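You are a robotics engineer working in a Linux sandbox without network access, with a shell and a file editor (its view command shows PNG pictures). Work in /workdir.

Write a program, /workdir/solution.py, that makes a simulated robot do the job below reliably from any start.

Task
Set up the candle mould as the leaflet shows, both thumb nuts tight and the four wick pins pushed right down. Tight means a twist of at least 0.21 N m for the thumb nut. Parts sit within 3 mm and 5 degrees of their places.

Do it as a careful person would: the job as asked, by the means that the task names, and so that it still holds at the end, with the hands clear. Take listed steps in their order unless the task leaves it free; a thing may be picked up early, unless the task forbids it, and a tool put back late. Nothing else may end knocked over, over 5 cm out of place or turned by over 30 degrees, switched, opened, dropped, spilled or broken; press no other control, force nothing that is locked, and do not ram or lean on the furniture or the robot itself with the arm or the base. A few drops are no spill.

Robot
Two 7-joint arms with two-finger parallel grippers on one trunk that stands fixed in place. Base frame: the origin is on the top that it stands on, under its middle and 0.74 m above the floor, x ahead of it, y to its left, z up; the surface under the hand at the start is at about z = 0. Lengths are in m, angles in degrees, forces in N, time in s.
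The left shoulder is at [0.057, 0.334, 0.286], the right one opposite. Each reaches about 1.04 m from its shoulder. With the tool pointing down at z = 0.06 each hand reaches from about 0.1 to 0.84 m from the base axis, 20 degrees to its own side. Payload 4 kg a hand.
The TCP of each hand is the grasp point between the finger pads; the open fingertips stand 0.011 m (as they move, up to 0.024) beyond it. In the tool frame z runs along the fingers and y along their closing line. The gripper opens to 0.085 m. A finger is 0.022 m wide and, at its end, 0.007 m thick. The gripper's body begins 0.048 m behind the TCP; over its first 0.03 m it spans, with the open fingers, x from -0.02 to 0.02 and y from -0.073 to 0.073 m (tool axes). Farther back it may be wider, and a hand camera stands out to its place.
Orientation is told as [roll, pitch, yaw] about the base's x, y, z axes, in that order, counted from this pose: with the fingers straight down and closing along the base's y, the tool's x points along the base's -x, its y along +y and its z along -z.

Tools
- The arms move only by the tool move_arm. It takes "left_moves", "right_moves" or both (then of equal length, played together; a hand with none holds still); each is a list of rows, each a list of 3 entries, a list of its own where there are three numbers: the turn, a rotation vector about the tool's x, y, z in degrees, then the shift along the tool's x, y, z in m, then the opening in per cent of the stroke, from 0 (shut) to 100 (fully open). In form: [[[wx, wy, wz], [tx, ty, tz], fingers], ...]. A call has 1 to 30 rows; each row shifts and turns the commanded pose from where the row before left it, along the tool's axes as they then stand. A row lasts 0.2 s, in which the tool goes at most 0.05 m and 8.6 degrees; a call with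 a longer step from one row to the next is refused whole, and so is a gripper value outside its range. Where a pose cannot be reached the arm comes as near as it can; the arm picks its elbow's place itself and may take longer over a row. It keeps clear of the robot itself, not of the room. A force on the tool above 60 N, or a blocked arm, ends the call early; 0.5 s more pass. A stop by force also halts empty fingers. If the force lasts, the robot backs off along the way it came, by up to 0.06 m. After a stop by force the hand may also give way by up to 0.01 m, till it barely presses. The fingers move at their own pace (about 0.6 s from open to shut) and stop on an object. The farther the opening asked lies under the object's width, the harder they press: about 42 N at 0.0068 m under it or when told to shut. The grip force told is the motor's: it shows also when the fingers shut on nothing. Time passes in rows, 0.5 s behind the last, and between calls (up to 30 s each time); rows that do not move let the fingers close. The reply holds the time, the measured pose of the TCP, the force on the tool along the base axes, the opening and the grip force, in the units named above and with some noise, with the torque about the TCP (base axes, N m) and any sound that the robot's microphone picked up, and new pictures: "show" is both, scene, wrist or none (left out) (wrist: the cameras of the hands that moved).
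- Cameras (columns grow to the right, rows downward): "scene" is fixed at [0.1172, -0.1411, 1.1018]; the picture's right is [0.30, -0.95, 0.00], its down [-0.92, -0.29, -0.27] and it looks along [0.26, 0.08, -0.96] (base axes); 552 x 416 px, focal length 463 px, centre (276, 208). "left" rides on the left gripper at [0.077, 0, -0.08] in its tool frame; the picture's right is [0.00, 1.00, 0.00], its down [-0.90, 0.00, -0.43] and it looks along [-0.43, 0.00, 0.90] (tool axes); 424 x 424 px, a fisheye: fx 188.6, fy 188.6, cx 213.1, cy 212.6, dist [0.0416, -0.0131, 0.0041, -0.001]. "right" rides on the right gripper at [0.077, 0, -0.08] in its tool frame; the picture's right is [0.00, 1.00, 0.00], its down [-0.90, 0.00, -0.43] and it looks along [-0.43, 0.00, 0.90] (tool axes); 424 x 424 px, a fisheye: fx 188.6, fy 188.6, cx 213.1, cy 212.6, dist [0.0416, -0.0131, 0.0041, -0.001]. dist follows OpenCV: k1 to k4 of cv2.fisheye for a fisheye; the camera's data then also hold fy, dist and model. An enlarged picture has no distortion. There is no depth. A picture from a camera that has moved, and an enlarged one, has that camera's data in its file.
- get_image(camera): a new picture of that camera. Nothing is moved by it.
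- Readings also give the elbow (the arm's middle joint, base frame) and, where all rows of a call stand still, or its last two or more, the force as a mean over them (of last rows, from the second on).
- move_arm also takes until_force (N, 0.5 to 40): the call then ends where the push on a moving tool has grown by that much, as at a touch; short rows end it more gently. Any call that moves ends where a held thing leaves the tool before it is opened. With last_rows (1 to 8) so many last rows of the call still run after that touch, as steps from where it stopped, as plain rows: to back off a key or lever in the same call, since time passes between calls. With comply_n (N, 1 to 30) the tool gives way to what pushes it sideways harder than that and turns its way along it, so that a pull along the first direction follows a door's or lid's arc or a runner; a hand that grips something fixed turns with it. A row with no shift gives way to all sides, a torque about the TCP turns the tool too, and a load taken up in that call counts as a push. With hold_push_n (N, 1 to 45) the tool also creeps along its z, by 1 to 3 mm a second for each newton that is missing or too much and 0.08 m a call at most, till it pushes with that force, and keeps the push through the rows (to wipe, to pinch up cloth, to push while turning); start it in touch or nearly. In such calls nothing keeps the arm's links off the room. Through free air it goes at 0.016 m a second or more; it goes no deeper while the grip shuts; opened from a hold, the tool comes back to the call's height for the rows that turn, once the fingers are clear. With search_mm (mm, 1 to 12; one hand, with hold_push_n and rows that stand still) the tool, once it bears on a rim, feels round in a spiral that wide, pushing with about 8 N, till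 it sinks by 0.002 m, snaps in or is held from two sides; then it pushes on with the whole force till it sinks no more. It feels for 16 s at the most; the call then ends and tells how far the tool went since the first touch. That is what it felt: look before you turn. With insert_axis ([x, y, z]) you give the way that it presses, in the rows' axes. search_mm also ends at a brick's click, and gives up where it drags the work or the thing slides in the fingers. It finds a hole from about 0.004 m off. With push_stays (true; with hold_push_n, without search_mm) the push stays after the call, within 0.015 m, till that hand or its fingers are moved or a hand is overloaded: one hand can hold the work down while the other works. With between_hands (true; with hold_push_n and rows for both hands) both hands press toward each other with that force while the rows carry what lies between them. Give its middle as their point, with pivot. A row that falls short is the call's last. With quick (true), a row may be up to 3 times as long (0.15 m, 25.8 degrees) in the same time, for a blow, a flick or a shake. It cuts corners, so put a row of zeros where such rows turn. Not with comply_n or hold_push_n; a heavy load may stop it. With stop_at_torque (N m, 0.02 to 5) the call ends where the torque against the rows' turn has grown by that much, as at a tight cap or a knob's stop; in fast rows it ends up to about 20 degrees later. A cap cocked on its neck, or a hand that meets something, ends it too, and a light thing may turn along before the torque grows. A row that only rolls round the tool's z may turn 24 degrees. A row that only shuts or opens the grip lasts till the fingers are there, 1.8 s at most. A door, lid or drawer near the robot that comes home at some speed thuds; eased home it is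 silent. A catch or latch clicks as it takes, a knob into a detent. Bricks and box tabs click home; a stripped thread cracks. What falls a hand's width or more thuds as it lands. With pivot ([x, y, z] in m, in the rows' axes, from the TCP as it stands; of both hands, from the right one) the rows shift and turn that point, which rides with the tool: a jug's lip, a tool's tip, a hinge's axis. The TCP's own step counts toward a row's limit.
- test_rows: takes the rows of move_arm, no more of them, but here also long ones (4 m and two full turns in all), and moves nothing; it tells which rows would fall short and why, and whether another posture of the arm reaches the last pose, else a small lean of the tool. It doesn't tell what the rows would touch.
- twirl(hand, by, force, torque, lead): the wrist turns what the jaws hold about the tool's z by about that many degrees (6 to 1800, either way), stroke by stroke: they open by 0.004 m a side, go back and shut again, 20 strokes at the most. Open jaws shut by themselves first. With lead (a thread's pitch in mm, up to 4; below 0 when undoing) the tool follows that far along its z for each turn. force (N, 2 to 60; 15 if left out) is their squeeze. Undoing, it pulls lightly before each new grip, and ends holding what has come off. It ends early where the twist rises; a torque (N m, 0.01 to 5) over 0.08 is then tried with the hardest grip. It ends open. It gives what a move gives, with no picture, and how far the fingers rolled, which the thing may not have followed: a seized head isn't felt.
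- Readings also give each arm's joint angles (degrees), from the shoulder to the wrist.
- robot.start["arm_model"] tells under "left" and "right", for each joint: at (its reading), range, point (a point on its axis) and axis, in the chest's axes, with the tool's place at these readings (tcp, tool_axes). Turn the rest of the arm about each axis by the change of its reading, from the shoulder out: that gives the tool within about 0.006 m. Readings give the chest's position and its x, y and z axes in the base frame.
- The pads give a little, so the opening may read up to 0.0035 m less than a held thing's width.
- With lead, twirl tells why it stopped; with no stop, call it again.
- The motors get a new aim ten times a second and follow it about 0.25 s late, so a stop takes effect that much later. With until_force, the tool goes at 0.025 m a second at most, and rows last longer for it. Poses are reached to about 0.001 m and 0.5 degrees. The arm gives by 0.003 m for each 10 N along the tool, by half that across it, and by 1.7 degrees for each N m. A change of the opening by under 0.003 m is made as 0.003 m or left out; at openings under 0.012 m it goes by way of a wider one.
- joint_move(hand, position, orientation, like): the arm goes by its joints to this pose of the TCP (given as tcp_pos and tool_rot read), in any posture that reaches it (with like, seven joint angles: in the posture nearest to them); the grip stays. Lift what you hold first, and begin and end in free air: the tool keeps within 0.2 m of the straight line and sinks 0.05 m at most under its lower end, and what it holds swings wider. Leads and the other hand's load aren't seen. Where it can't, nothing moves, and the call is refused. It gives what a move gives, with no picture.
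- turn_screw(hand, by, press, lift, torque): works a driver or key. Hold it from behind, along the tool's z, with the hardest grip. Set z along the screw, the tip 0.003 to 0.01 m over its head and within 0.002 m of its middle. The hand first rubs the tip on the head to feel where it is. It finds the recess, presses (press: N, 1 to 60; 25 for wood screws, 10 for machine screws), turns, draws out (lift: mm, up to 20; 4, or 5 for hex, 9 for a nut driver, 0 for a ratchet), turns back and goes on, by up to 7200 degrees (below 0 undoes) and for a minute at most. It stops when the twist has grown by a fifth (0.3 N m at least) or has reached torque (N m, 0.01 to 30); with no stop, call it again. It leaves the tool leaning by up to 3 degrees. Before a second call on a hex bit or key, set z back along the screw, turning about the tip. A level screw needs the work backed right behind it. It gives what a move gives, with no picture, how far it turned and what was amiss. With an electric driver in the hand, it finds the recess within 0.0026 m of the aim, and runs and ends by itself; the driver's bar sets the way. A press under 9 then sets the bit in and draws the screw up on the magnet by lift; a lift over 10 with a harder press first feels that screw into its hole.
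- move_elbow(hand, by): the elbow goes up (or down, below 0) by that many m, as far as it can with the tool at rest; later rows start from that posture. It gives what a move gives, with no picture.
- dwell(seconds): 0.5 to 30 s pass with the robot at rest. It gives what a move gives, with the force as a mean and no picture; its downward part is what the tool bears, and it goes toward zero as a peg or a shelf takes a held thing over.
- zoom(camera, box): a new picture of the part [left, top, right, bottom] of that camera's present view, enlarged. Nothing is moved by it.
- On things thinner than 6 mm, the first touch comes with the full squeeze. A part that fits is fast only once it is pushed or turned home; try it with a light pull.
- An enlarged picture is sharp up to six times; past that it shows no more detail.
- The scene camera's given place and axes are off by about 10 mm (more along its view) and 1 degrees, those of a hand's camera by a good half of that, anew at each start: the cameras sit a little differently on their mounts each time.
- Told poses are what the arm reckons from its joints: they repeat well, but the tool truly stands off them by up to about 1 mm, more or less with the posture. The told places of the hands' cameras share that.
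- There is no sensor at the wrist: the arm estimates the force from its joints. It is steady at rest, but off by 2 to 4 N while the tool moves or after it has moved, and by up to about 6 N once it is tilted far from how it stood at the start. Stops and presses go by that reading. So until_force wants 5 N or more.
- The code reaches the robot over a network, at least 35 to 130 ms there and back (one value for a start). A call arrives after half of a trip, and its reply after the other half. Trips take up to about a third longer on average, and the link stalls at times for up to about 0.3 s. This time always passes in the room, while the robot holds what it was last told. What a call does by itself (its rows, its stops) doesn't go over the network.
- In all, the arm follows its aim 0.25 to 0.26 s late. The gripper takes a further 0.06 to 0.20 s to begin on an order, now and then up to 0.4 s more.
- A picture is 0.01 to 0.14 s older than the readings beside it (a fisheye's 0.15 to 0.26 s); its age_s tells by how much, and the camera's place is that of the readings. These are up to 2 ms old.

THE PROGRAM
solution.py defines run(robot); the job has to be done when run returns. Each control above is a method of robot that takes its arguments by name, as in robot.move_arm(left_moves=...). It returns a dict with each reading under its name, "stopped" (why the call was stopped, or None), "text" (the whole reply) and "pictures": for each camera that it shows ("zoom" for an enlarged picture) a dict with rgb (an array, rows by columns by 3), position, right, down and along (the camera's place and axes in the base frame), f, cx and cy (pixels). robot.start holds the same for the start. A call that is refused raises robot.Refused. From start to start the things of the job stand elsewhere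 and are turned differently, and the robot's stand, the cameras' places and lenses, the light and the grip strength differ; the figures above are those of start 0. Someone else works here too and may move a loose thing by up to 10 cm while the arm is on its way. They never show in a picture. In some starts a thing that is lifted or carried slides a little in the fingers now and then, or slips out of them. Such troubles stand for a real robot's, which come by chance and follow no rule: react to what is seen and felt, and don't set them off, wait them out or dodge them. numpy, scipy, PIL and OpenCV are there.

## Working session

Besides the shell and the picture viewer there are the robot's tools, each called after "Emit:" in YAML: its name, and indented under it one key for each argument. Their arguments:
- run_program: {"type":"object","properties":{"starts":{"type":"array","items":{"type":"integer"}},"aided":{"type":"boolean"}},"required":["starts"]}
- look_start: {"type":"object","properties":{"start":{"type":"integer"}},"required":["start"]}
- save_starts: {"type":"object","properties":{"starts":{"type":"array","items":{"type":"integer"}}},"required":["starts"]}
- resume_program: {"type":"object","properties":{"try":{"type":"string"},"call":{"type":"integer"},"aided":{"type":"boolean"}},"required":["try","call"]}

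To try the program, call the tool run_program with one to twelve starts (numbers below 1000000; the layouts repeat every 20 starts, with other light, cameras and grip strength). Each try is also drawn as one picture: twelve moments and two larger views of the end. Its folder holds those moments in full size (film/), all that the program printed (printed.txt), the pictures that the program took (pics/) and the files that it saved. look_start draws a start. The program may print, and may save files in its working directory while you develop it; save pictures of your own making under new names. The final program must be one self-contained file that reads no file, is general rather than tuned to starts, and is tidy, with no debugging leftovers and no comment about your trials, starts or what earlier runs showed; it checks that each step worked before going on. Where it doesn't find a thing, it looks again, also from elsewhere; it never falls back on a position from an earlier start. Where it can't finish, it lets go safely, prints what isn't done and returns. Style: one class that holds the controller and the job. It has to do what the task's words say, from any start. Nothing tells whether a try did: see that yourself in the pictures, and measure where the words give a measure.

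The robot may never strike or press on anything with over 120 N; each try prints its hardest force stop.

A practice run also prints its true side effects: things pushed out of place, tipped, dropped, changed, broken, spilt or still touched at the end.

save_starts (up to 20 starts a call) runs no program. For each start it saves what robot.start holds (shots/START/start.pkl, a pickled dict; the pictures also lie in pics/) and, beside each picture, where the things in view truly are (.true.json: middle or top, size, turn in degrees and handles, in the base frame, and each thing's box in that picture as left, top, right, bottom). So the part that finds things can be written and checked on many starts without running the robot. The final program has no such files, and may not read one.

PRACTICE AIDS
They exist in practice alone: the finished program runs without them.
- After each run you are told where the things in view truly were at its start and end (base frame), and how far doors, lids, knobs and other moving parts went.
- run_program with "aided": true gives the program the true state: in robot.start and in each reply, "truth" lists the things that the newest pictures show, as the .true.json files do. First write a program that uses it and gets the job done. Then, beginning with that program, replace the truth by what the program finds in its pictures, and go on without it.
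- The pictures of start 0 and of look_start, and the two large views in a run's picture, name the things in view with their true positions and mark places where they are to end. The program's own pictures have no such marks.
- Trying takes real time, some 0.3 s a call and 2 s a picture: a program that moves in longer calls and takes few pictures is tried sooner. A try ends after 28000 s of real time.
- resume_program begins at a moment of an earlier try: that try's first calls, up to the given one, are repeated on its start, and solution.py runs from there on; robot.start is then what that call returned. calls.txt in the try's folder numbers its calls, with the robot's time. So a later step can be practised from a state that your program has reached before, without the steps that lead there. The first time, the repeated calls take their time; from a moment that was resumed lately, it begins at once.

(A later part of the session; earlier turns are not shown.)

```bash
cd /workdir && ls && wc -l src/*.py dev/*.py && ls runs | tail -30
```

```text
build.sh
dev
pics
runs
shots
solution.py
src
start0
t_truth.py
v
   427 src/a_vision.py
    37 src/b1_map.py
   382 src/b2_survey.py
   440 src/c_control.py
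   686 src/d_job.py
    35 dev/ba.py
    74 dev/ctl0.py
    91 dev/d_explore.py
    36 dev/ex1.py
    22 dev/ex2.py
    46 dev/ex3.py
    65 dev/lib0.py
    36 dev/live.py
    78 dev/mock.py
    13 dev/mont.py
    50 dev/off.py
    22 dev/stats.py
     7 dev/sv.py
    20 dev/t1.py
    15 dev/t10.py
     7 dev/t11.py
    12 dev/t12.py
    10 dev/t13.py
    18 dev/t14.py
    26 dev/t15.py
    20 dev/t16.py
    15 dev/t17.py
    16 dev/t18.py
    20 dev/t19.py
    51 dev/t2.py
    62 dev/t20.py
     7 dev/t21.py
    16 dev/t22.py
    17 dev/t23.py
    33 dev/t24.py
    25 dev/t25.py
    26 dev/t26.py
     9 dev/t27.py
    13 dev/t28.py
    11 dev/t29.py
    29 dev/t3.py
     9 dev/t30.py
    14 dev/t31.py
    10 dev/t32.py
    16 dev/t33.py
    12 dev/t34.py
    15 dev/t35.py
     6 dev/t36.py
    25 dev/t4.py
    11 dev/t5.py
    11 dev/t6.py
    10 dev/t7.py
    10 dev/t7b.py
    11 dev/t8.py
    14 dev/t9.py
   157 dev/tail.py
   150 dev/vis.py
    19 dev/x_drop.py
     1 dev/x_fast.py
    42 dev/x_nut.py
  3568 total
017_start129
017_start130
017_start131
018_start132
018_start133
018_start134
018_start135
018_start136
018_start138
018_start139
018_start146
018_start149
019_start132
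019_start133
019_start135
019_start136
019_start137
019_start138
019_start139
019_start146
019_start149
020_start100
020_start126
020_start133
020_start135
020_start136
020_start138
020_start139
020_start146
020_start149
```

```bash
cd /workdir && cat src/d_job.py | sed -n 1,520p
```

```text
    def locate(self, arm, thing, span):
        """Measures a loose thing within span (mm) of where it was; tells whether it is there."""
        form, long = SHAPES[thing.kind], thing.kind in LONG
        points, pivot = body_points(form, thing.pose), thing.pose if long else hub(thing)
        reach = 0.025 if is_racked(thing) else 0.2
        views = [self.zoom(arm, points[norm(points - pivot[:3, 3], axis=1) < reach], span * MM)]
        if long:
            views += [self.zoom(arm, apply(thing.pose, np.array([(0, 0, 0.01), (x, 0, 0.01)])), 0.03)
                      for x in (-0.12, 0.12)]
        sigmas = (5, 5, 2, 3, 1, 3) if long else (5, 5, *np.minimum(leeway(thing), (1.5, 2, 2, 8)))
        spans = (span, span, 0, 0, 0, span / 5 if long else sigmas[5] / 2)
        with self.leaving_out([thing]):
            found = measure(views, [(form, inv(pivot) @ thing.pose)], pivot, sigmas, spans, self.scene())
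        if found.match < 0.5 or found.count < 15:
            return False
        if is_racked(thing):
            thing.pose = shift(*found.pose[:2, 3], thing.pose[2, 3]) @ spin(heading(thing.pose))
        else:
            thing.pose = found.pose @ inv(pivot) @ thing.pose
        return True

    def locate_base(self, arm, spots):
        """Measures the mould, with closer looks at the spots (its own mm)."""
        screens = bodies(self.loose)
        if arm.held:
            screens.append((SHAPES[arm.held.kind], self.tool(arm) @ arm.held.in_hand))
        views = [self.zoom(arm, corners(SHAPES['base'], self.base), 0.005)]
        views += [self.zoom(arm, apply(self.base, np.array(spot) * MM), 0.035) for spot in spots]
        level = shift(*self.base[:2, 3]) @ spin(heading(self.base))
        found = measure(views, self.assembly(), level, (5, 5, 0.3, 0.002, 0.002, 2), (7, 7, 0, 0, 0, 1.5), screens)
        if found.match < 0.33 or found.count < 60:
            self.lost.append(('base', self.base))
            raise Trouble('the mould is not where it was')
        self.base = found.pose

    def look_in_hand(self, arm):
        """Measures how the held part sits between the fingers, searching ever wider if it has slid."""
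        thing, tool = arm.held, self.tool(arm)
        form, pose = SHAPES[thing.kind], tool @ thing.in_hand
        points = body_points(form, pose)
        if thing.kind in LONG:
            points = points[apply(inv(tool), points)[:, 0] > -0.06]
        views = [self.zoom(arm, points, 0.008)]
        pivot = tool @ shift(z=(fingertip(thing.width) - 8) * MM)
        sigmas, searches = (3, 0.3, 3, 0.5, 3, 0.4), (None, (3, 0, 4, 0, 3, 0), (8, 0, 14, 0, 14, 0))
        if thing.kind == 'pin':
            pivot, sigmas, searches = pose @ shift(z=PIN_HEAD), (0.1, 0.3, 3, 0.7, 0.01, 0.01), [(0, 0, 6, 1.5, 0, 0)]
        best = Bag(pose=pivot, match=0.35)
        for spans in searches:
            found = measure(views, [(form, inv(pivot) @ pose)], pivot, sigmas, spans, self.scene())
            if found.match > best.match + 0.1 and found.count > 25:
                best = found
            if best.match > 0.75:
                break
        thing.in_hand = inv(tool) @ best.pose @ inv(pivot) @ pose

    def look_at_tip(self, arm, pose):
        """Measures how a held pin has swung between the pads, from near this pose and against three backgrounds."""
        head, views = arm.held.in_hand @ shift(z=PIN_HEAD), []
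        for side in (-0.01, 0.01, 0):
            self.move(arm, pose @ shift(y=side), step=0.02)
            views.append(self.zoom(arm, apply(self.tool(arm), arm.held.in_hand[:3, 3]), 0.042))
        arm.held.in_hand = head @ spin(0, pin_swing(views, head)) @ shift(z=-PIN_HEAD)

    def inspect(self, arm, kind, seat):
        """The pose of a part that has been let go at its seat, though perhaps not yet right down."""
        form, proud = SHAPES[kind], PROUD.get(kind, 0)
        pose = shift(z=proud * MM) @ self.base @ seat
        points = body_points(form, pose)
        views = [self.zoom(arm, points[points[:, 2] > points[:, 2].max() - 0.03], 0.008 + proud * MM)]
        found = measure(views, [(form, np.eye(4))], pose, (1.5, 1.5, 1 + proud, 0.3, 0.3, 0.2),
                        (2, 2, 1.4 * proud, 0, 0, 0), self.scene())
        return found.pose if found.match > 0.5 else None

    # ------------------------------------------------------------ survey

    def chart(self, arm):
        tiles = [self.view(arm, [left, top, left + 140, top + 140]) for top in (25, 135) for left in (20, 142, 264)]
        limbs = []
        for other in self.arms:
            pose, points, _ = self.forward(other, self.joints(other))
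            chain = [points[1] * (1, 1, 0), points[1], points[3], apply(pose, (0, 0, -WRIST))]
            chain += [pose[:3, 3]] * (other is not arm)
            limbs += [point for ends in zip(chain, chain[1:]) for point in np.linspace(*ends, 12)]
        return make_chart(self.view(arm), tiles, limbs)

    def tour(self, charts, stations):
        """Adds a chart from high above each station, or from as near as the arm gets, and yields after each."""
        for side, ahead, left in stations:
            arm, wanted = self.arms[side < 0], at_height(self.bench @ shift(ahead, left), 0.42)
            way = self.home(arm)[:3, 3] - wanted[:3, 3]
            poses = (shift(*(way * part)) @ wanted @ spin(yaw * side) @ DOWN
                     for part, yaw in product(np.arange(0, 1, 0.1), (45, 90, 0, 135, -45)))
            pose = next((pose for pose in poses if self.posture(arm, pose) is not None), None)
            if pose is not None and not arm.held and all(apart(pose, chart.whole.tool) > 0.06 for chart in charts):
                with suppress(Trouble):
                    self.travel(arm, pose)
                    self.fingers(arm, 85)
                    charts.append(self.chart(arm))
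                    yield

    @staticmethod
    def home(arm):
        return shift(0.25, 0.19 * arm.side, 0.42) @ spin(0, -10) @ DOWN

    def first_look(self):
        """Raises both hands, calibrates their cameras and finds how the bench lies before the robot."""
        for arm in self.arms:
            self.move(arm, self.home(arm), rest=0)
        for arm in self.arms:
            for yaw in (0, 40, 80):
                self.swing(arm, self.home(arm) @ spin(-yaw * arm.side))
                if self.calibrate(arm):
                    break
        charts = [self.chart(arm) for arm in self.arms]
        for kind, behind in (('bar', 0.0), ('base', 0.1)):
            for thing in find_things(charts, kind, 1):
                self.bench = shift(*thing.pose[:2, 3]) @ spin(heading(thing.pose) % 180 - 90) @ shift(behind)
                self.wall = self.bench @ shift(x=0.17)
                return charts
        self.bench = shift(x=0.3)
        return charts

    def missing(self, kind):
        """How many parts of this kind are neither on the mould nor known to lie loose."""
        kinds = [other for other, _ in self.built] + [self.placed] + [thing.kind for thing in self.loose]
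        return len(SEATS[kind].places) - kinds.count(kind)

    def survey(self):
        """Looks from one place after another till the mould and all its parts are found, and maps the rest."""
        charts = self.first_look()
        for _ in self.tour(charts, STATIONS):
            if len(charts) > 3 and (self.base is not None or self.find_base(charts)):
                self.take_stock(charts)
                for kind in filter(self.missing, SEATS) if len(charts) > 4 else ():
                    if kind not in LONG and self.examine(kind, self.suspects(charts, kind, True)):
                        self.take_stock(charts)
                if not any(map(self.missing, SEATS)):
                    break
        if self.base is None:
            raise Trouble('the base is not to be seen')

    def find_base(self, charts):
        bases = find_things(charts, 'base', 1)
        if self.built:
            bases = [confirm(charts, Bag(kind='base', pose=pose, contrast=1), self.assembly(), ())
                     for pose in [self.base] + [base.pose @ spin(yaw) for base in bases for yaw in (0, 180)]]
            bases = [base for base in bases if base.match > 0.45]
        if bases:
            pose = max(bases, key=lambda base: base.match).pose
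            self.base = pose @ spin(180 * (self.base is not None and pose[:3, 0] @ self.base[:3, 0] < 0))
        return bool(bases)

    def find_missing(self, charts, kind):
        self.loose += find_things(charts, kind, self.missing(kind), [Bag(kind='base', pose=self.base)] + self.loose)

    def outlines(self):
        leaflet = [] if self.leaflet is None else [(LEAFLET, self.leaflet)]
        return [body_points(form, pose) for form, pose in self.scene() + leaflet] + self.stand()

    def take_stock(self, charts):
        """Finds the parts as they are laid out, the furniture, and what else stands on the table."""
        for kind in filter(self.missing, list(LOOKS)[1:]):
            self.find_missing(charts, kind)
        pins = [thing for thing in self.loose if thing.kind == 'pin']
        pins = [pin for pin in pins if in_rack(pin, pins)]
        if self.leaflet is None and len(pins) > 1:
            self.leaflet, self.wall = find_furniture(charts, pins)
            self.bench[:3, :3] = self.wall[:3, :3]
        self.clutter, self.table = clutter_heights(charts, self.outlines())
        for thing in [Bag(kind='base', pose=self.base)] + self.loose:
            radius, top = STANDS.get(thing.kind, (0.17 if thing.kind == 'base' else 0.05, 1))
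            self.table |= around(thing.pose, radius)
            np.minimum(self.clutter, top, out=self.clutter, where=around(thing.pose, radius))

    def suspects(self, charts, kind, anywhere):
        """Spots that may hold a missing part, told by its shape or colour or as new; as a rule on the table only."""
        least = (0.33 if anywhere else 0.5) * LOOKS[kind].full
        spots = [thing.pose for thing in round_candidates(charts, kind) if thing.contrast > least]
        if kind != 'pin':
            blobs = (clutter_heights(charts, self.outlines())[0] > 0) & (widen(self.clutter, 6) == 0)
            spots += blob_places(charts, kind, blobs)
        elif self.built:
            spots = fallen_pins(charts, self.outlines()) + spots
        else:
            pins = [hub(thing) @ frame(self.bench[:3, :3]) for thing in self.loose if thing.kind == kind]
            spots = [pin @ shift(y=side * 0.039) for pin in pins for side in (-1, 1)] + spots
        table = widen(np.float32(self.table), -20)
        inside = [bool(table[tuple(map_cells(spot[:3, 3]))]) for spot in spots]
        return [spot for wanted in (True, False)[:1 + anywhere] for spot, on in zip(spots, inside) if on == wanted]

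    def make_out(self, kind, spot, floor):
        """The part that is at this spot, or None; one that lies askew is looked at from three sides."""
        screens = [(form, pose) for form, pose in self.scene() if form is not SHAPES['base']]
        if lean(spot) > 1:
            views, thing = [], Bag(kind=kind, pose=spot @ shift(z=-PIN_HEAD), askew=True)
        else:
            views = [self.zoom(self.go_over(spot), spot[:3, 3], 0.07 if kind == 'tube' else 0.055)]
            thing = identify(views[0], kind, spot[:3, 3], floor, screens)
        if thing and thing.askew:
            points = body_points(SHAPES[kind], thing.pose)
            while len(views) < 3:
                views.append(self.zoom(self.go_over(shift(*points.mean(0)), views), points, 0.025))
            return thing if triangulate(views, thing, screens) else None
        return thing

    def examine(self, kind, spots):
        """Looks closely at a few of the spots for missing parts, and notes them however they lie."""
        heights, looks, before = self.height_map(), 0, len(self.loose)
        taken = [hub(Bag(kind=kind, pose=pose)) for form, pose in self.scene() if form is SHAPES[kind]]
        for spot in spots:
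            if looks == 3 or not self.missing(kind):
                break
            tried = taken + [old for other, old in self.looked_at if other == kind]
            buried = heights[tuple(map_cells(spot[:3, 3]))] > (0.18 if kind == 'pin' else 0.15)
            if buried or any(apart(spot, pose) < 0.016 for pose in tried):
                continue
            self.looked_at.append((kind, spot))
            with suppress(Trouble):
                thing = self.make_out(kind, spot, np.median(heights[around(spot, 0.012)]))
                looks += 1
                if thing and all(norm((hub(thing) - pose)[:3, 3]) > 0.011 for pose in taken):
                    self.loose.append(thing)
                    taken.append(hub(thing))
                    self.clutter[around(hub(thing), 0.025)] = 0
        return len(self.loose) > before

    def seek(self, kind, near):
        """Looks for the mould or for a missing part, first where it was last and then ever farther off."""
        charts, self.looked_at = [], []
        if kind not in (*LONG, 'base') and self.examine(kind, [shift(*near[:3, 3])]):
            return
        stations = sorted(STATIONS, key=lambda station: apart(self.bench @ shift(*station[1:]), near))
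        for _ in self.tour(charts, stations):
            if len(charts) > 1:
                if kind in LONG:
                    self.find_missing(charts, kind)
                elif kind != 'base':
                    self.examine(kind, self.suspects(charts[-6:], kind, len(charts) > 5))
                if self.find_base(charts) if kind == 'base' else not self.missing(kind):
                    return

    # ---------------------------------------------------------- planning

    def ladders(self, without=(), goal=None):
        """Maps of the obstacles, ever less grown, each with the cost of needing it."""
        with self.leaving_out(without):
            return [[(widen(heights, margin), cost) for margin, cost in margins]
                    for heights, margins in ((self.height_map(goal), MARGINS), (self.clutter, CLUTTER_MARGINS))]

    def reaches(self, kind, pose, grasp, hold, ladders, rolls):
        """The ways in which the arms can hold a part at this pose; each has a cost."""
        opened = np.vstack([hand_points(hold.width), hand_points(hold.width + 2 * FINGER_ROOM)])
        middle, ways = shift(z=SHAPES[kind].size[2] / 2 * MM), []
        for yaw, roll in product(range(0, 360, 180 if kind in LONG else 10), both_ways(rolls)):
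            turned = spin(yaw) @ middle @ spin(0, 0, roll) @ inv(middle)
            tool = pose @ turned @ grasp
            if not all(is_clear(ladder[-1][0], apply(tool, opened[::9])) for ladder in ladders):
                continue
            above = self.hover(tool, tool[2, 3] - underside(kind, pose))
            postures = [(arm, self.posture(arm, tool), self.posture(arm, above)) for arm in self.arms]
            postures = [(arm, low, high) for arm, low, high in postures
                        if low is not None and high is not None and abs(high - low).max() < 1.5]
            points = apply(tool, opened if postures else opened[:1])
            squeeze = sum(next((cost for grown, cost in ladder if is_clear(grown, points)), np.inf)
                          for ladder in ladders)
            for arm, low, high in postures if squeeze < np.inf else ():
                repeats = sum(arm is other and apart(tool, tried) < 0.03 and norm(twist(inv(tool) @ tried)) < 0.4
                              for other, tried in self.failed)
                ways.append(Bag(arm=arm, turned=turned, tool=tool, above=above, joints=high,
                                cost=squeeze + abs(roll) / 4 + 10 * repeats + 2 * (abs(low[6]) > 2.6)))
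        return ways

    def can_pick(self, thing, limit=np.inf):
        """Tells whether some grip gets at the thing for less than this cost."""
        ladders, kind = self.ladders([thing]), thing.kind
        return any(way.cost < limit for ends in either_end(thing) for hold in GRIPS[kind]
                   for tilt in both_ways(hold.tilts) for way in
                   self.reaches(kind, thing.pose @ ends, grasp_pose(kind, hold, tilt), hold, ladders, hold.rolls))

    def plan(self, things, goal, seating):
        """The best way to bring one of the things to the goal pose, or None."""
        kind, best = things[0].kind, None
        around_goal = self.ladders(things * (len(things) == 1), goal)
        choices = [(thing, ends, ladders) for thing in things for ladders in [self.ladders([thing])]
                   for ends in either_end(thing)]
        holds = [(tilt, hold) for hold in GRIPS[kind] if hold.seats or not seating for tilt in both_ways(hold.tilts)]
        for tilt, hold in sorted(holds, key=lambda pair: abs(pair[0])):
            if best and best.cost < abs(tilt) / 5 + 2 * (tilt != best.tilt):
                continue
            grasp = grasp_pose(kind, hold, tilt)
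            puts = self.reaches(kind, goal, grasp, hold, around_goal, (0,))
            for thing, ends, ladders in choices if puts else ():
                for pick in self.reaches(kind, thing.pose @ ends, grasp, hold, ladders, hold.rolls):
                    arm = pick.arm
                    approach = abs(pick.joints - self.joints(arm)).max() / 3 + 0.7 * arm.parked
                    for put in (put for put in puts if put.arm is arm):
                        cost = abs(tilt) / 5 + pick.cost + put.cost + approach + abs(put.joints - pick.joints).max() / 3
                        cost += abs(put.joints[6]) * (kind == 'nut')
                        if best is None or cost < best.cost:
                            best = Bag(cost=cost, arm=arm, thing=thing, hold=hold, tilt=tilt, grasp=grasp, pick=pick,
                                       turned=ends @ pick.turned, put=put, spot=None if seating else goal)
        return best

    def open_spots(self, kind, rests, near, shun):
        """Well spread poses on open table for a part, the nearest to the poses near first."""
        heights = widen(np.maximum(self.height_map(), self.clutter), 26 if kind in LONG else 45)
        for pose, size in [(self.base, (380, 200, 1))] + [(hub(thing), (260, 260, 1)) for thing in shun]:
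            raise_map(heights, corners(shape(size), pose), 1)
        spots = [at_height(self.bench @ shift(x, y), 0) @ rest
                 for rest, x, y in product(rests, np.arange(-0.32, 0.1, 0.04), np.arange(-0.5, 0.5, 0.04))]
        spots = [spot for spot in spots for outline in [body_points(SHAPES[kind], spot)[::5]]
                 if outline[:, 0].min() > 0.1 and is_clear(heights, outline * (1, 1, 0))]
        chosen = []
        for spot in sorted(spots, key=lambda spot: sum(apart(spot, pose) for pose in near)):
            if all(apart(spot, other) > 0.07 or norm(twist(inv(spot) @ other)) > 1 for other in chosen):
                chosen.append(spot)
        return chosen[:14]

    def plan_by_table(self, thing, seat, shun=()):
        """A way to set the thing down where the next grip brings it on toward its seat, or None.

        A part that cannot be stood up in one go is laid on its side first.
        """
        kind, plans = thing.kind, []
        upright = [spin(yaw) for yaw in (90, 45, 135, 0)] if kind in LONG else [np.eye(4)]
        lying = [] if kind in LONG else [pose for pose in lying_poses(kind, 90) if lean(pose) < 100]
        for rests in [upright] * (kind != 'pin' and lean(thing.pose) < 135) + [lying]:
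            for spot in self.open_spots(kind, rests, (seat, thing.pose), shun):
                seating = rests is upright or kind == 'pin'
                with self.leaving_out([thing]):
                    onward = self.plan([Bag(kind=kind, pose=spot)], seat if seating else shift(*spot[:2, 3]), seating)
                plan = onward and onward.pick.cost < 4 and self.plan([thing], spot, False)
                if plan:
                    plan.cost += onward.cost + 5
                    plans.append(plan)
                if len(plans) == 3:
                    break
            if plans:
                return min(plans, key=lambda plan: plan.cost)
        return None

    def plan_room(self, thing):
        """A way to move the loose neighbour that shuts the thing in, or None."""
        def distance(other):
            return norm((body_points(SHAPES[other.kind], other.pose) - hub(thing)[:3, 3])[:, :2], axis=1).min()

        for other in sorted((other for other in self.loose if other is not thing and other.kind != 'pin'), key=distance)[:3]:
            with self.leaving_out([other]):
                helps = self.can_pick(thing)
            plan = helps and self.plan_by_table(other, self.base @ seat_pose(other.kind, 0), [thing])
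            if plan:
                return plan
        return None

    def choose(self, things, seat):
        """The best plan toward the seat: straight there, by way of the table, or by making room first."""
        plans = [self.plan(things, seat, True)]
        for thing in things:
            if not any(plan and plan.cost < 14 + 10 * (plan.spot is not None) for plan in plans):
                plans.append(self.plan_by_table(thing, seat) if self.can_pick(thing) else None)
        for thing in things:
            if not any(plans):
                plans.append(self.plan_room(thing))
        if not any(plans):
            raise Trouble(f'no {things[0].kind} can be reached')
        return min(filter(None, plans), key=lambda plan: plan.cost)

    # ---------------------------------------------------------- handling

    def busy_arm(self):
        return next((arm for arm in self.arms if arm.held), None)

    @contextmanager
    def trying(self, arm, way):
        """Makes later plans shun this way of reaching unless what is done with it works."""
        self.failed.append((arm, way.tool))
        yield
        self.failed.pop()

    def close_in(self, plan):
        """Brings the open fingers round the planned thing, measuring it on the way, and grips it."""
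        arm, thing, hold = plan.arm, plan.thing, plan.hold
        tips = apply(plan.pick.tool, hand_points(hold.width))[:, 2].min()
        over = max(body_points(SHAPES[thing.kind], thing.pose)[:, 2].max() - tips, 0) + 0.014
        for span, height in ((12, over), (5, 0)):
            if not self.locate(arm, thing, span):
                self.loose = [other for other in self.loose if other is not thing]
                self.lost.append((thing.kind, hub(thing)))
                raise Trouble(f'the {thing.kind} is not where it was')
            goal = shift(z=height) @ thing.pose @ plan.turned @ plan.grasp
            if height:
                self.move(arm, at_height(goal, self.tool(arm)[2, 3]), rest=0)
            if self.feel(arm, goal, step=0.01 if height else 0.005) > 3:
                raise Trouble(f'the hand cannot get at the {thing.kind}')
        self.fingers(arm, 0)
        if abs(self.width(arm) - hold.width) > min(4, hold.width - 0.8):
            self.fingers(arm, hold.width + 2 * FINGER_ROOM)
            raise Trouble(f'the {thing.kind} is not gripped properly')

    def fetch(self, plan):
        """Picks the planned thing up."""
        arm, thing = plan.arm, plan.thing
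        with self.trying(arm, plan.pick):
            self.fingers(arm, plan.hold.width + 2 * FINGER_ROOM)
            self.travel(arm, self.hover(plan.pick.tool))
            self.close_in(plan)
        thing.in_hand, thing.width = inv(plan.grasp), self.width(arm)
        thing.in_hand[::2, 3] = (inv(self.tool(arm)) @ thing.pose @ plan.turned)[::2, 3]
        self.loose = [other for other in self.loose if other is not thing]
        arm.held, arm.plan = thing, plan
        self.rise(arm)

    def holding(self, arm, pose, height=0.0):
        """The tool's pose that holds the part height (mm) above this pose."""
        return shift(z=height * MM) @ pose @ inv(arm.held.in_hand)

    def offsets(self, arm, pose):
        """How far the held part's mouths are from where this pose would put them (mm)."""
        points = mouths(arm.held.kind)
        return (apply(self.tool(arm) @ arm.held.in_hand, points) - apply(pose, points)) / MM

    def release(self, arm):
        thing, arm.held = arm.held, None
        self.fingers(arm, thing.width + 2 * FINGER_ROOM - 2)

    def set_down(self, arm, spot):
        """Puts the held part down in this pose and withdraws the hand."""
        thing, tool = arm.held, self.holding(arm, spot)
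        self.travel(arm, self.hover(tool, tool[2, 3] - underside(thing.kind, spot)))
        self.look_in_hand(arm)
        self.feel(arm, self.holding(arm, spot, 8), step=0.01)
        self.feel(arm, self.holding(arm, spot, -4), 6, 0.003)
        thing.pose = shift(*self.offsets(arm, spot).mean(0)[:2] * MM) @ spot
        thing.askew = thing.askew and underside(thing.kind, spot) > 0.002
        self.release(arm)
        self.loose.append(thing)
        self.rise(arm)

    def take(self, kind, seat):
        """Gets a part of this kind into a grip that can seat it; returns the arm that holds it."""
        arm = self.busy_arm()
        if arm:
            plan = arm.plan
            puts = self.reaches(kind, seat, plan.grasp, plan.hold, self.ladders(goal=seat), (0,)) * (plan.spot is None)
            plan.put = min((put for put in puts if put.arm is arm), key=lambda put: put.cost, default=None)
            if plan.put and plan.put.cost < 30:
                return arm
            self.put_back(arm)
        for _ in range(6):
            things = [thing for thing in self.loose if thing.kind == kind]
            if not things:
                self.lost.append((kind, self.base))
                raise Trouble(f'no {kind} is to be seen')
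            on_mould = [thing for thing in things if overlaps(thing, Bag(kind='base', pose=self.base))]
            plan = self.choose(on_mould[:1] or things, seat)
            self.carry_out(plan)
            if plan.spot is None:
                return plan.arm
        raise Trouble(f'the {kind} cannot be gripped for its seat')

    def carry_out(self, plan):
        """Fetches the planned thing, and sets it down again if it is bound for the table."""
        self.fetch(plan)
        if plan.spot is not None:
            with self.trying(plan.arm, plan.put):
                self.set_down(plan.arm, plan.spot @ plan.put.turned)

    def put_back(self, arm):
        self.set_down(arm, arm.held.pose @ arm.plan.turned)

    def look_ahead(self):
        """Moves parts to open places if the stack that is to grow on the base would shut them in."""
        for thing in [thing for thing in self.loose if thing.kind in ('plate', 'spacer', 'bar', 'nut')]:
            built, self.built = self.built, STEPS[:STEPS.index((thing.kind, SEATS[thing.kind].places[0]))]
            with self.leaving_out([other for other in self.loose if other.kind in dict(self.built)]):
                shut_in, self.built = not self.can_pick(thing, 9), built
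            plan = shut_in and not self.busy_arm() and self.plan_by_table(thing, self.base @ seat_pose(thing.kind, 0))
            if plan:
                self.carry_out(plan)

    # ----------------------------------------------------------- fitting

    def aim(self, arm, seat):
        """Brings the held part over its seat and measures both."""
        kind, entry, above = arm.held.kind, SEATS[arm.held.kind].entry, arm.plan.put.above
        if kind in LONG:
            poses = [shift(*(self.base[:3, 1] * side + (0, 0, 0.02))) @ above for side in (-0.1, 0.1)]
            heights, hand = widen(np.maximum(self.height_map(), self.clutter), 14), hand_points(self.width(arm))
            poses = [pose for pose in poses if self.posture(arm, pose) is not None and is_clear(heights, apply(pose, hand))]
            self.travel(arm, min(poses, key=lambda pose: apart(pose, self.tool(arm)), default=above))
            self.look_in_hand(arm)
            self.locate_base(arm, [(x, 0, 150) for x in RODS])
            self.move(arm, self.holding(arm, self.base @ seat, entry + 30))
        else:
            spots = [seat[:3, 3] / MM + (0, 0, entry)]
            self.travel(arm, above)
            self.look_in_hand(arm)
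            self.locate_base(arm, spots)
            if self.offsets(arm, self.base @ seat)[0, 2] > entry + 60:
                self.feel(arm, self.holding(arm, self.base @ seat, entry + 30), step=0.01)
                self.locate_base(arm, spots)

    def line_up(self, arm, goal, height):
        """Holds the part just above its way in, as exactly as the arm can."""
        if arm.held.kind == 'pin':
            self.look_at_tip(arm, self.holding(arm, goal, height + 42))
        self.feel(arm, self.holding(arm, goal, height + 5))
        self.look_in_hand(arm)
        for _ in range(4):
            self.feel(arm, self.holding(arm, goal, height))
            if norm(self.offsets(arm, goal)[:, :2], axis=1).max() < 0.5:
                return

    def engage(self, arm, seat):
        """Starts the held part on its seat, shifting it after each miss; returns the pose that let it in."""
        kind, goal = arm.held.kind, self.base @ seat
        entry, play, probe = SEATS[kind].entry, SEATS[kind].play, SEATS[kind].probe
        errors = np.random.default_rng().standard_t(5, (400, 3)) * SEATS[kind].scatter
```

```bash
cd /workdir && cat src/d_job.py | sed -n 520,700p; cat build.sh; cat dev/brief.sh; cat dev/x_drop.py dev/x_fast.py
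```

```text
        errors = np.random.default_rng().standard_t(5, (400, 3)) * SEATS[kind].scatter
        guesses = [goal @ shift(x * MM, y * MM) @ spin(yaw) for x, y, yaw in errors]
        places = np.array([apply(guess, mouths(kind))[:, :2] for guess in guesses])
        belief = np.ones(len(guesses))

        def chance(tried):
            return (1 + np.tanh((play - norm(places - tried, axis=2) / MM) / 0.6)) / 2

        for _ in range(9):
            self.line_up(arm, goal, entry + 3)
            tried = chance(apply(self.tool(arm) @ arm.held.in_hand, mouths(kind))[:, :2])
            for force in (7,) if kind in LONG else (7, 11):
                if self.feel(arm, self.holding(arm, goal, entry - probe), force, 0.003) < 1.5:
                    break
            self.look_in_hand(arm)
            depths = entry - self.offsets(arm, goal)[:, 2]
            inside = depths > probe - 2.5
            if inside.all():
                return goal
            belief *= np.where(inside, tried, 1 - tried).prod(1) + 0.01
            goal = guesses[np.argmax([belief @ chance(place).prod(1) for place in places])]
            self.move(arm, shift(z=(depths.max() + 6) * MM) @ self.tool(arm), step=0.005, rest=0)
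        raise Trouble(f'the {kind} does not go in')

    def lower(self, arm, goal, height):
        """Slides the engaged part down till it rests within height (mm) of the goal, working it if it sticks."""
        kind = arm.held.kind
        for attempt in range(4):
            if attempt > 1:
                path = [(0, 0, 0)] + [(np.cos(k) * attempt / 2, np.sin(k) * attempt / 2, -3) for k in range(8)] + [(0, 0, -3)]
                self.send(arm, [((0, 0, 0), way * MM @ self.tool(arm)[:3, :3]) for way in np.diff(path, axis=0)])
            self.feel(arm, self.holding(arm, goal, -5), 12 if attempt else 7, 0.004)
            self.look_in_hand(arm)
            heights = self.offsets(arm, goal)[:, 2]
            if heights.max() < height:
                return
            if np.ptp(heights) > 5:
                self.feel(arm, self.holding(arm, goal, heights.max() + 2), 14)
        if self.feel(arm, self.holding(arm, goal, SEATS[kind].entry + 8), 14) > 5:
            self.release(arm)
        raise Trouble(f'the {kind} sticks above its seat')

    def twirl(self, arm, by, torque=NUT_TORQUES[0]):
        """Turns the nut between the fingers; tells whether it withstood the torque from the start."""
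        reply = self.call('twirl', hand=arm.name, by=by, force=20, torque=torque, lead=np.sign(by) * THREAD_PITCH)
        arm.opening = self.width(arm)
        return 'torque asked' in reply['text'] and abs(reply['fingers rolled']) < 30

    def tighten(self, arm, seat):
        """Runs the nut that sits on its rod down till it is tight, backing it off if it binds on the way.

        If the fingers slide on a nut that is down, it has had all they can give: less is asked to prove that.
        """
        hold, tight, torques = GRIPS['nut'][0], False, list(NUT_TORQUES)
        self.fingers(arm, hold.width + 2 * FINGER_ROOM + 2)
        for _ in range(12):
            pose = self.inspect(arm, 'nut', seat)
            if pose is None:
                break
            height = (inv(self.base @ seat) @ pose)[2, 3] / MM
            if tight and height < 2.5:
                return
            goal = shift(*pose[:3, 3]) @ spin(heading(self.tool(arm) @ DOWN)) @ grasp_pose('nut', hold, 0)
            if self.feel(arm, goal) > 3:
                break
            if tight:
                self.twirl(arm, -240)
            torque = torques.pop(0) if height < 1 and len(torques) > 1 else torques[0]
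            tight = self.twirl(arm, float(np.clip(360 * (height + 2) / THREAD_PITCH, 360, 1800)), torque)
        raise Trouble('the nut does not get tight')

    def press(self, arm, seat):
        """Presses a pin that stands in the mould right down with the shut fingertips."""
        grasp = grasp_pose('pin', grip(0, SHAPES['pin'].size[2]), 0)
        touch = shift(*(self.base @ seat)[:3, 3]) @ spin(heading(self.tool(arm) @ DOWN)) @ grasp
        self.move(arm, shift(z=0.025) @ touch, step=0.01, rest=0)
        self.fingers(arm, 0)
        self.feel(arm, shift(z=-0.008) @ touch, 15, 0.002)
        for _ in range(3):
            self.send(arm, [STILL] * 10, hold_push_n=PIN_PUSH)
            if abs(self.tool(arm)[2, 3] - touch[2, 3]) < 2 * MM:
                return
        raise Trouble('the pin does not go right down')

    def put_on(self, kind, seat):
        """Fetches a part and lets go of it on its seat; returns the arm that did."""
        arm = self.take(kind, shift(z=PROUD.get(kind, 0) * MM) @ self.base @ seat)
        seat = seat @ arm.plan.put.turned
        with self.trying(arm, arm.plan.put):
            self.aim(arm, seat)
        self.placed = kind
        goal = self.engage(arm, seat)
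        self.lower(arm, self.base @ seat if kind == 'pin' else goal, {'nut': 8.5, 'pin': 12}.get(kind, 3))
        if kind == 'nut':
            arm.held = None
            self.twirl(arm, 360)
        else:
            self.release(arm)
        self.rise(arm)
        return arm

    def install(self, kind, place):
        """Fits one part of this kind at this place along the mould (mm), or finishes what a former try began."""
        seat, arm = seat_pose(kind, place), None
        if self.busy_arm() or not self.placed:
            self.placed = None
            arm = self.put_on(kind, seat)
        if arm is None or lean(self.tool(arm) @ DOWN) > 20 or self.inspect(arm, kind, seat) is None:
            arm = self.go_over(self.base @ seat)
            self.locate_base(arm, [seat[:3, 3] / MM])
            if self.inspect(arm, kind, seat) is None:
                self.placed = None
                self.lost.append((kind, self.base @ seat))
                raise Trouble(f'the {kind} is not on its seat')
        if kind == 'nut':
            self.tighten(arm, seat)
        elif kind == 'pin':
            self.press(arm, seat)
        self.rise(arm)
        self.built.append((kind, place))
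        self.placed = None

    # ----------------------------------------------------------- the job

    def persist(self, step, *arguments):
        """Does a step; after a mishap it lifts the hands, seeks what got lost and tries again."""
        for attempt in range(TRIES):
            try:
                for arm in self.arms * (attempt > 0):
                    self.rise(arm)
                while self.lost:
                    kind, near = self.lost.pop()
                    if kind == 'base' or self.missing(kind):
                        self.seek(kind, near)
                return step(*arguments)
            except Trouble as trouble:
                last = trouble
        raise last

    def withdraw(self):
        """Puts back whatever a hand still holds and turns both arms aside."""
        for arm in self.arms:
            with suppress(Trouble):
                self.rise(arm)
                if arm.held:
                    self.put_back(arm)
        for arm in self.arms:
            with suppress(Trouble):
                self.park(arm)

    def work(self):
        try:
            self.survey()
            for kind, place in STEPS:
                if (kind, place) == ('tube', CELLS[0]):
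                    with suppress(Trouble):
                        self.persist(self.look_ahead)
                self.persist(self.install, kind, place)
        except Exception as trouble:
            left = [kind for kind, _ in STEPS[len(self.built):]]
            print(f'Stopped: {trouble}. Not done:', ', '.join(f'{left.count(kind)} x {kind}' for kind in dict.fromkeys(left)))
        finally:
            self.withdraw()


def run(robot):
    MouldSetter(robot).work()
#!/bin/sh
cat src/*.py "$@" > solution.py && python -c "import ast;ast.parse(open('solution.py').read())"
#!/bin/sh
# brief.sh run [from-line]
grep -n "^!!\|SEEK\|^  seek\|=====\|DROPPED\|TRUTH\|triangulate \(plug\|pin\|tube\|nut\|spacer\) #[0-9]* [TF]\|identify\|^  choose\|Traceback" runs/$1/log.txt | awk -F: -v f=${2:-0} '$1>=f' | awk '{k=$0; sub(/^[0-9]+:!! [a-z_]+: /,"",k); if ($0 ~ /!!/ && k==last) next; last=k; print}' | sed 's/RuntimeError //; s/=========== //; s/  */ /g' | cut -c1-${3:-135}
START=int(os.getcwd().split('start')[-1])
DROPS={136:{'plate':(1,),'pin':(1,4)},138:{'nut':(1,),'pin':(2,5)},149:{'pin':(1,4,7)},146:{'spacer':(2,),'bar':(1,),'pin':(1,)}}.get(START,{})
if DROPS: MouldSetter.tighten=lambda s,a,seat: None
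_fetch=MouldSetter.fetch; _n={}; _rng=np.random.default_rng(START)
def _drop(s,plan):
    _fetch(s,plan); k=plan.thing.kind; _n[k]=_n.get(k,0)+1; a=plan.arm
    if _n[k] in DROPS.get(k,()):
        j0=s.joints(a); j1=plan.put.joints
        for f in (_rng.uniform(.05,.9),) if k=='pin' else (.5,.35,.2,0):
            p=s.forward(a,j0+(j1-j0)*f)[0]
            if abs(apply(inv(s.base),p[:3,3])[1])>.14 and s.posture(a,p) is not None: break
        if f: s.travel(a,p)
        way=s.tool(a)[:3,:3].T@unit((s.forward(a,j0+(j1-j0)*(f+.05))[0][:3,3]-p[:3,3])*(1,1,0))*.015
        s.call('move_arm',**{a.name+'_moves':[[[0,0,0],way.tolist(),0 if i<1 else min(100,(a.held.width+12)/.85)] for i in range(4)]}); a.opening=a.held.width+12
        s.call('dwell',seconds=3); log('DROPPED',k,s.tool(a)[:3,3]*1000)
        a.held=None; s.lost.append((k,at_height(s.tool(a),.012)))
        r=s.robot.get_image(camera='scene'); log('TRUTH',[(t['name'],t.get('centre'),t.get('foot_top_z')) for t in r['truth'] if k in t['name']])
        raise Trouble('dropped on purpose')
MouldSetter.fetch=_drop
MouldSetter.tighten=lambda s,a,seat: None
```

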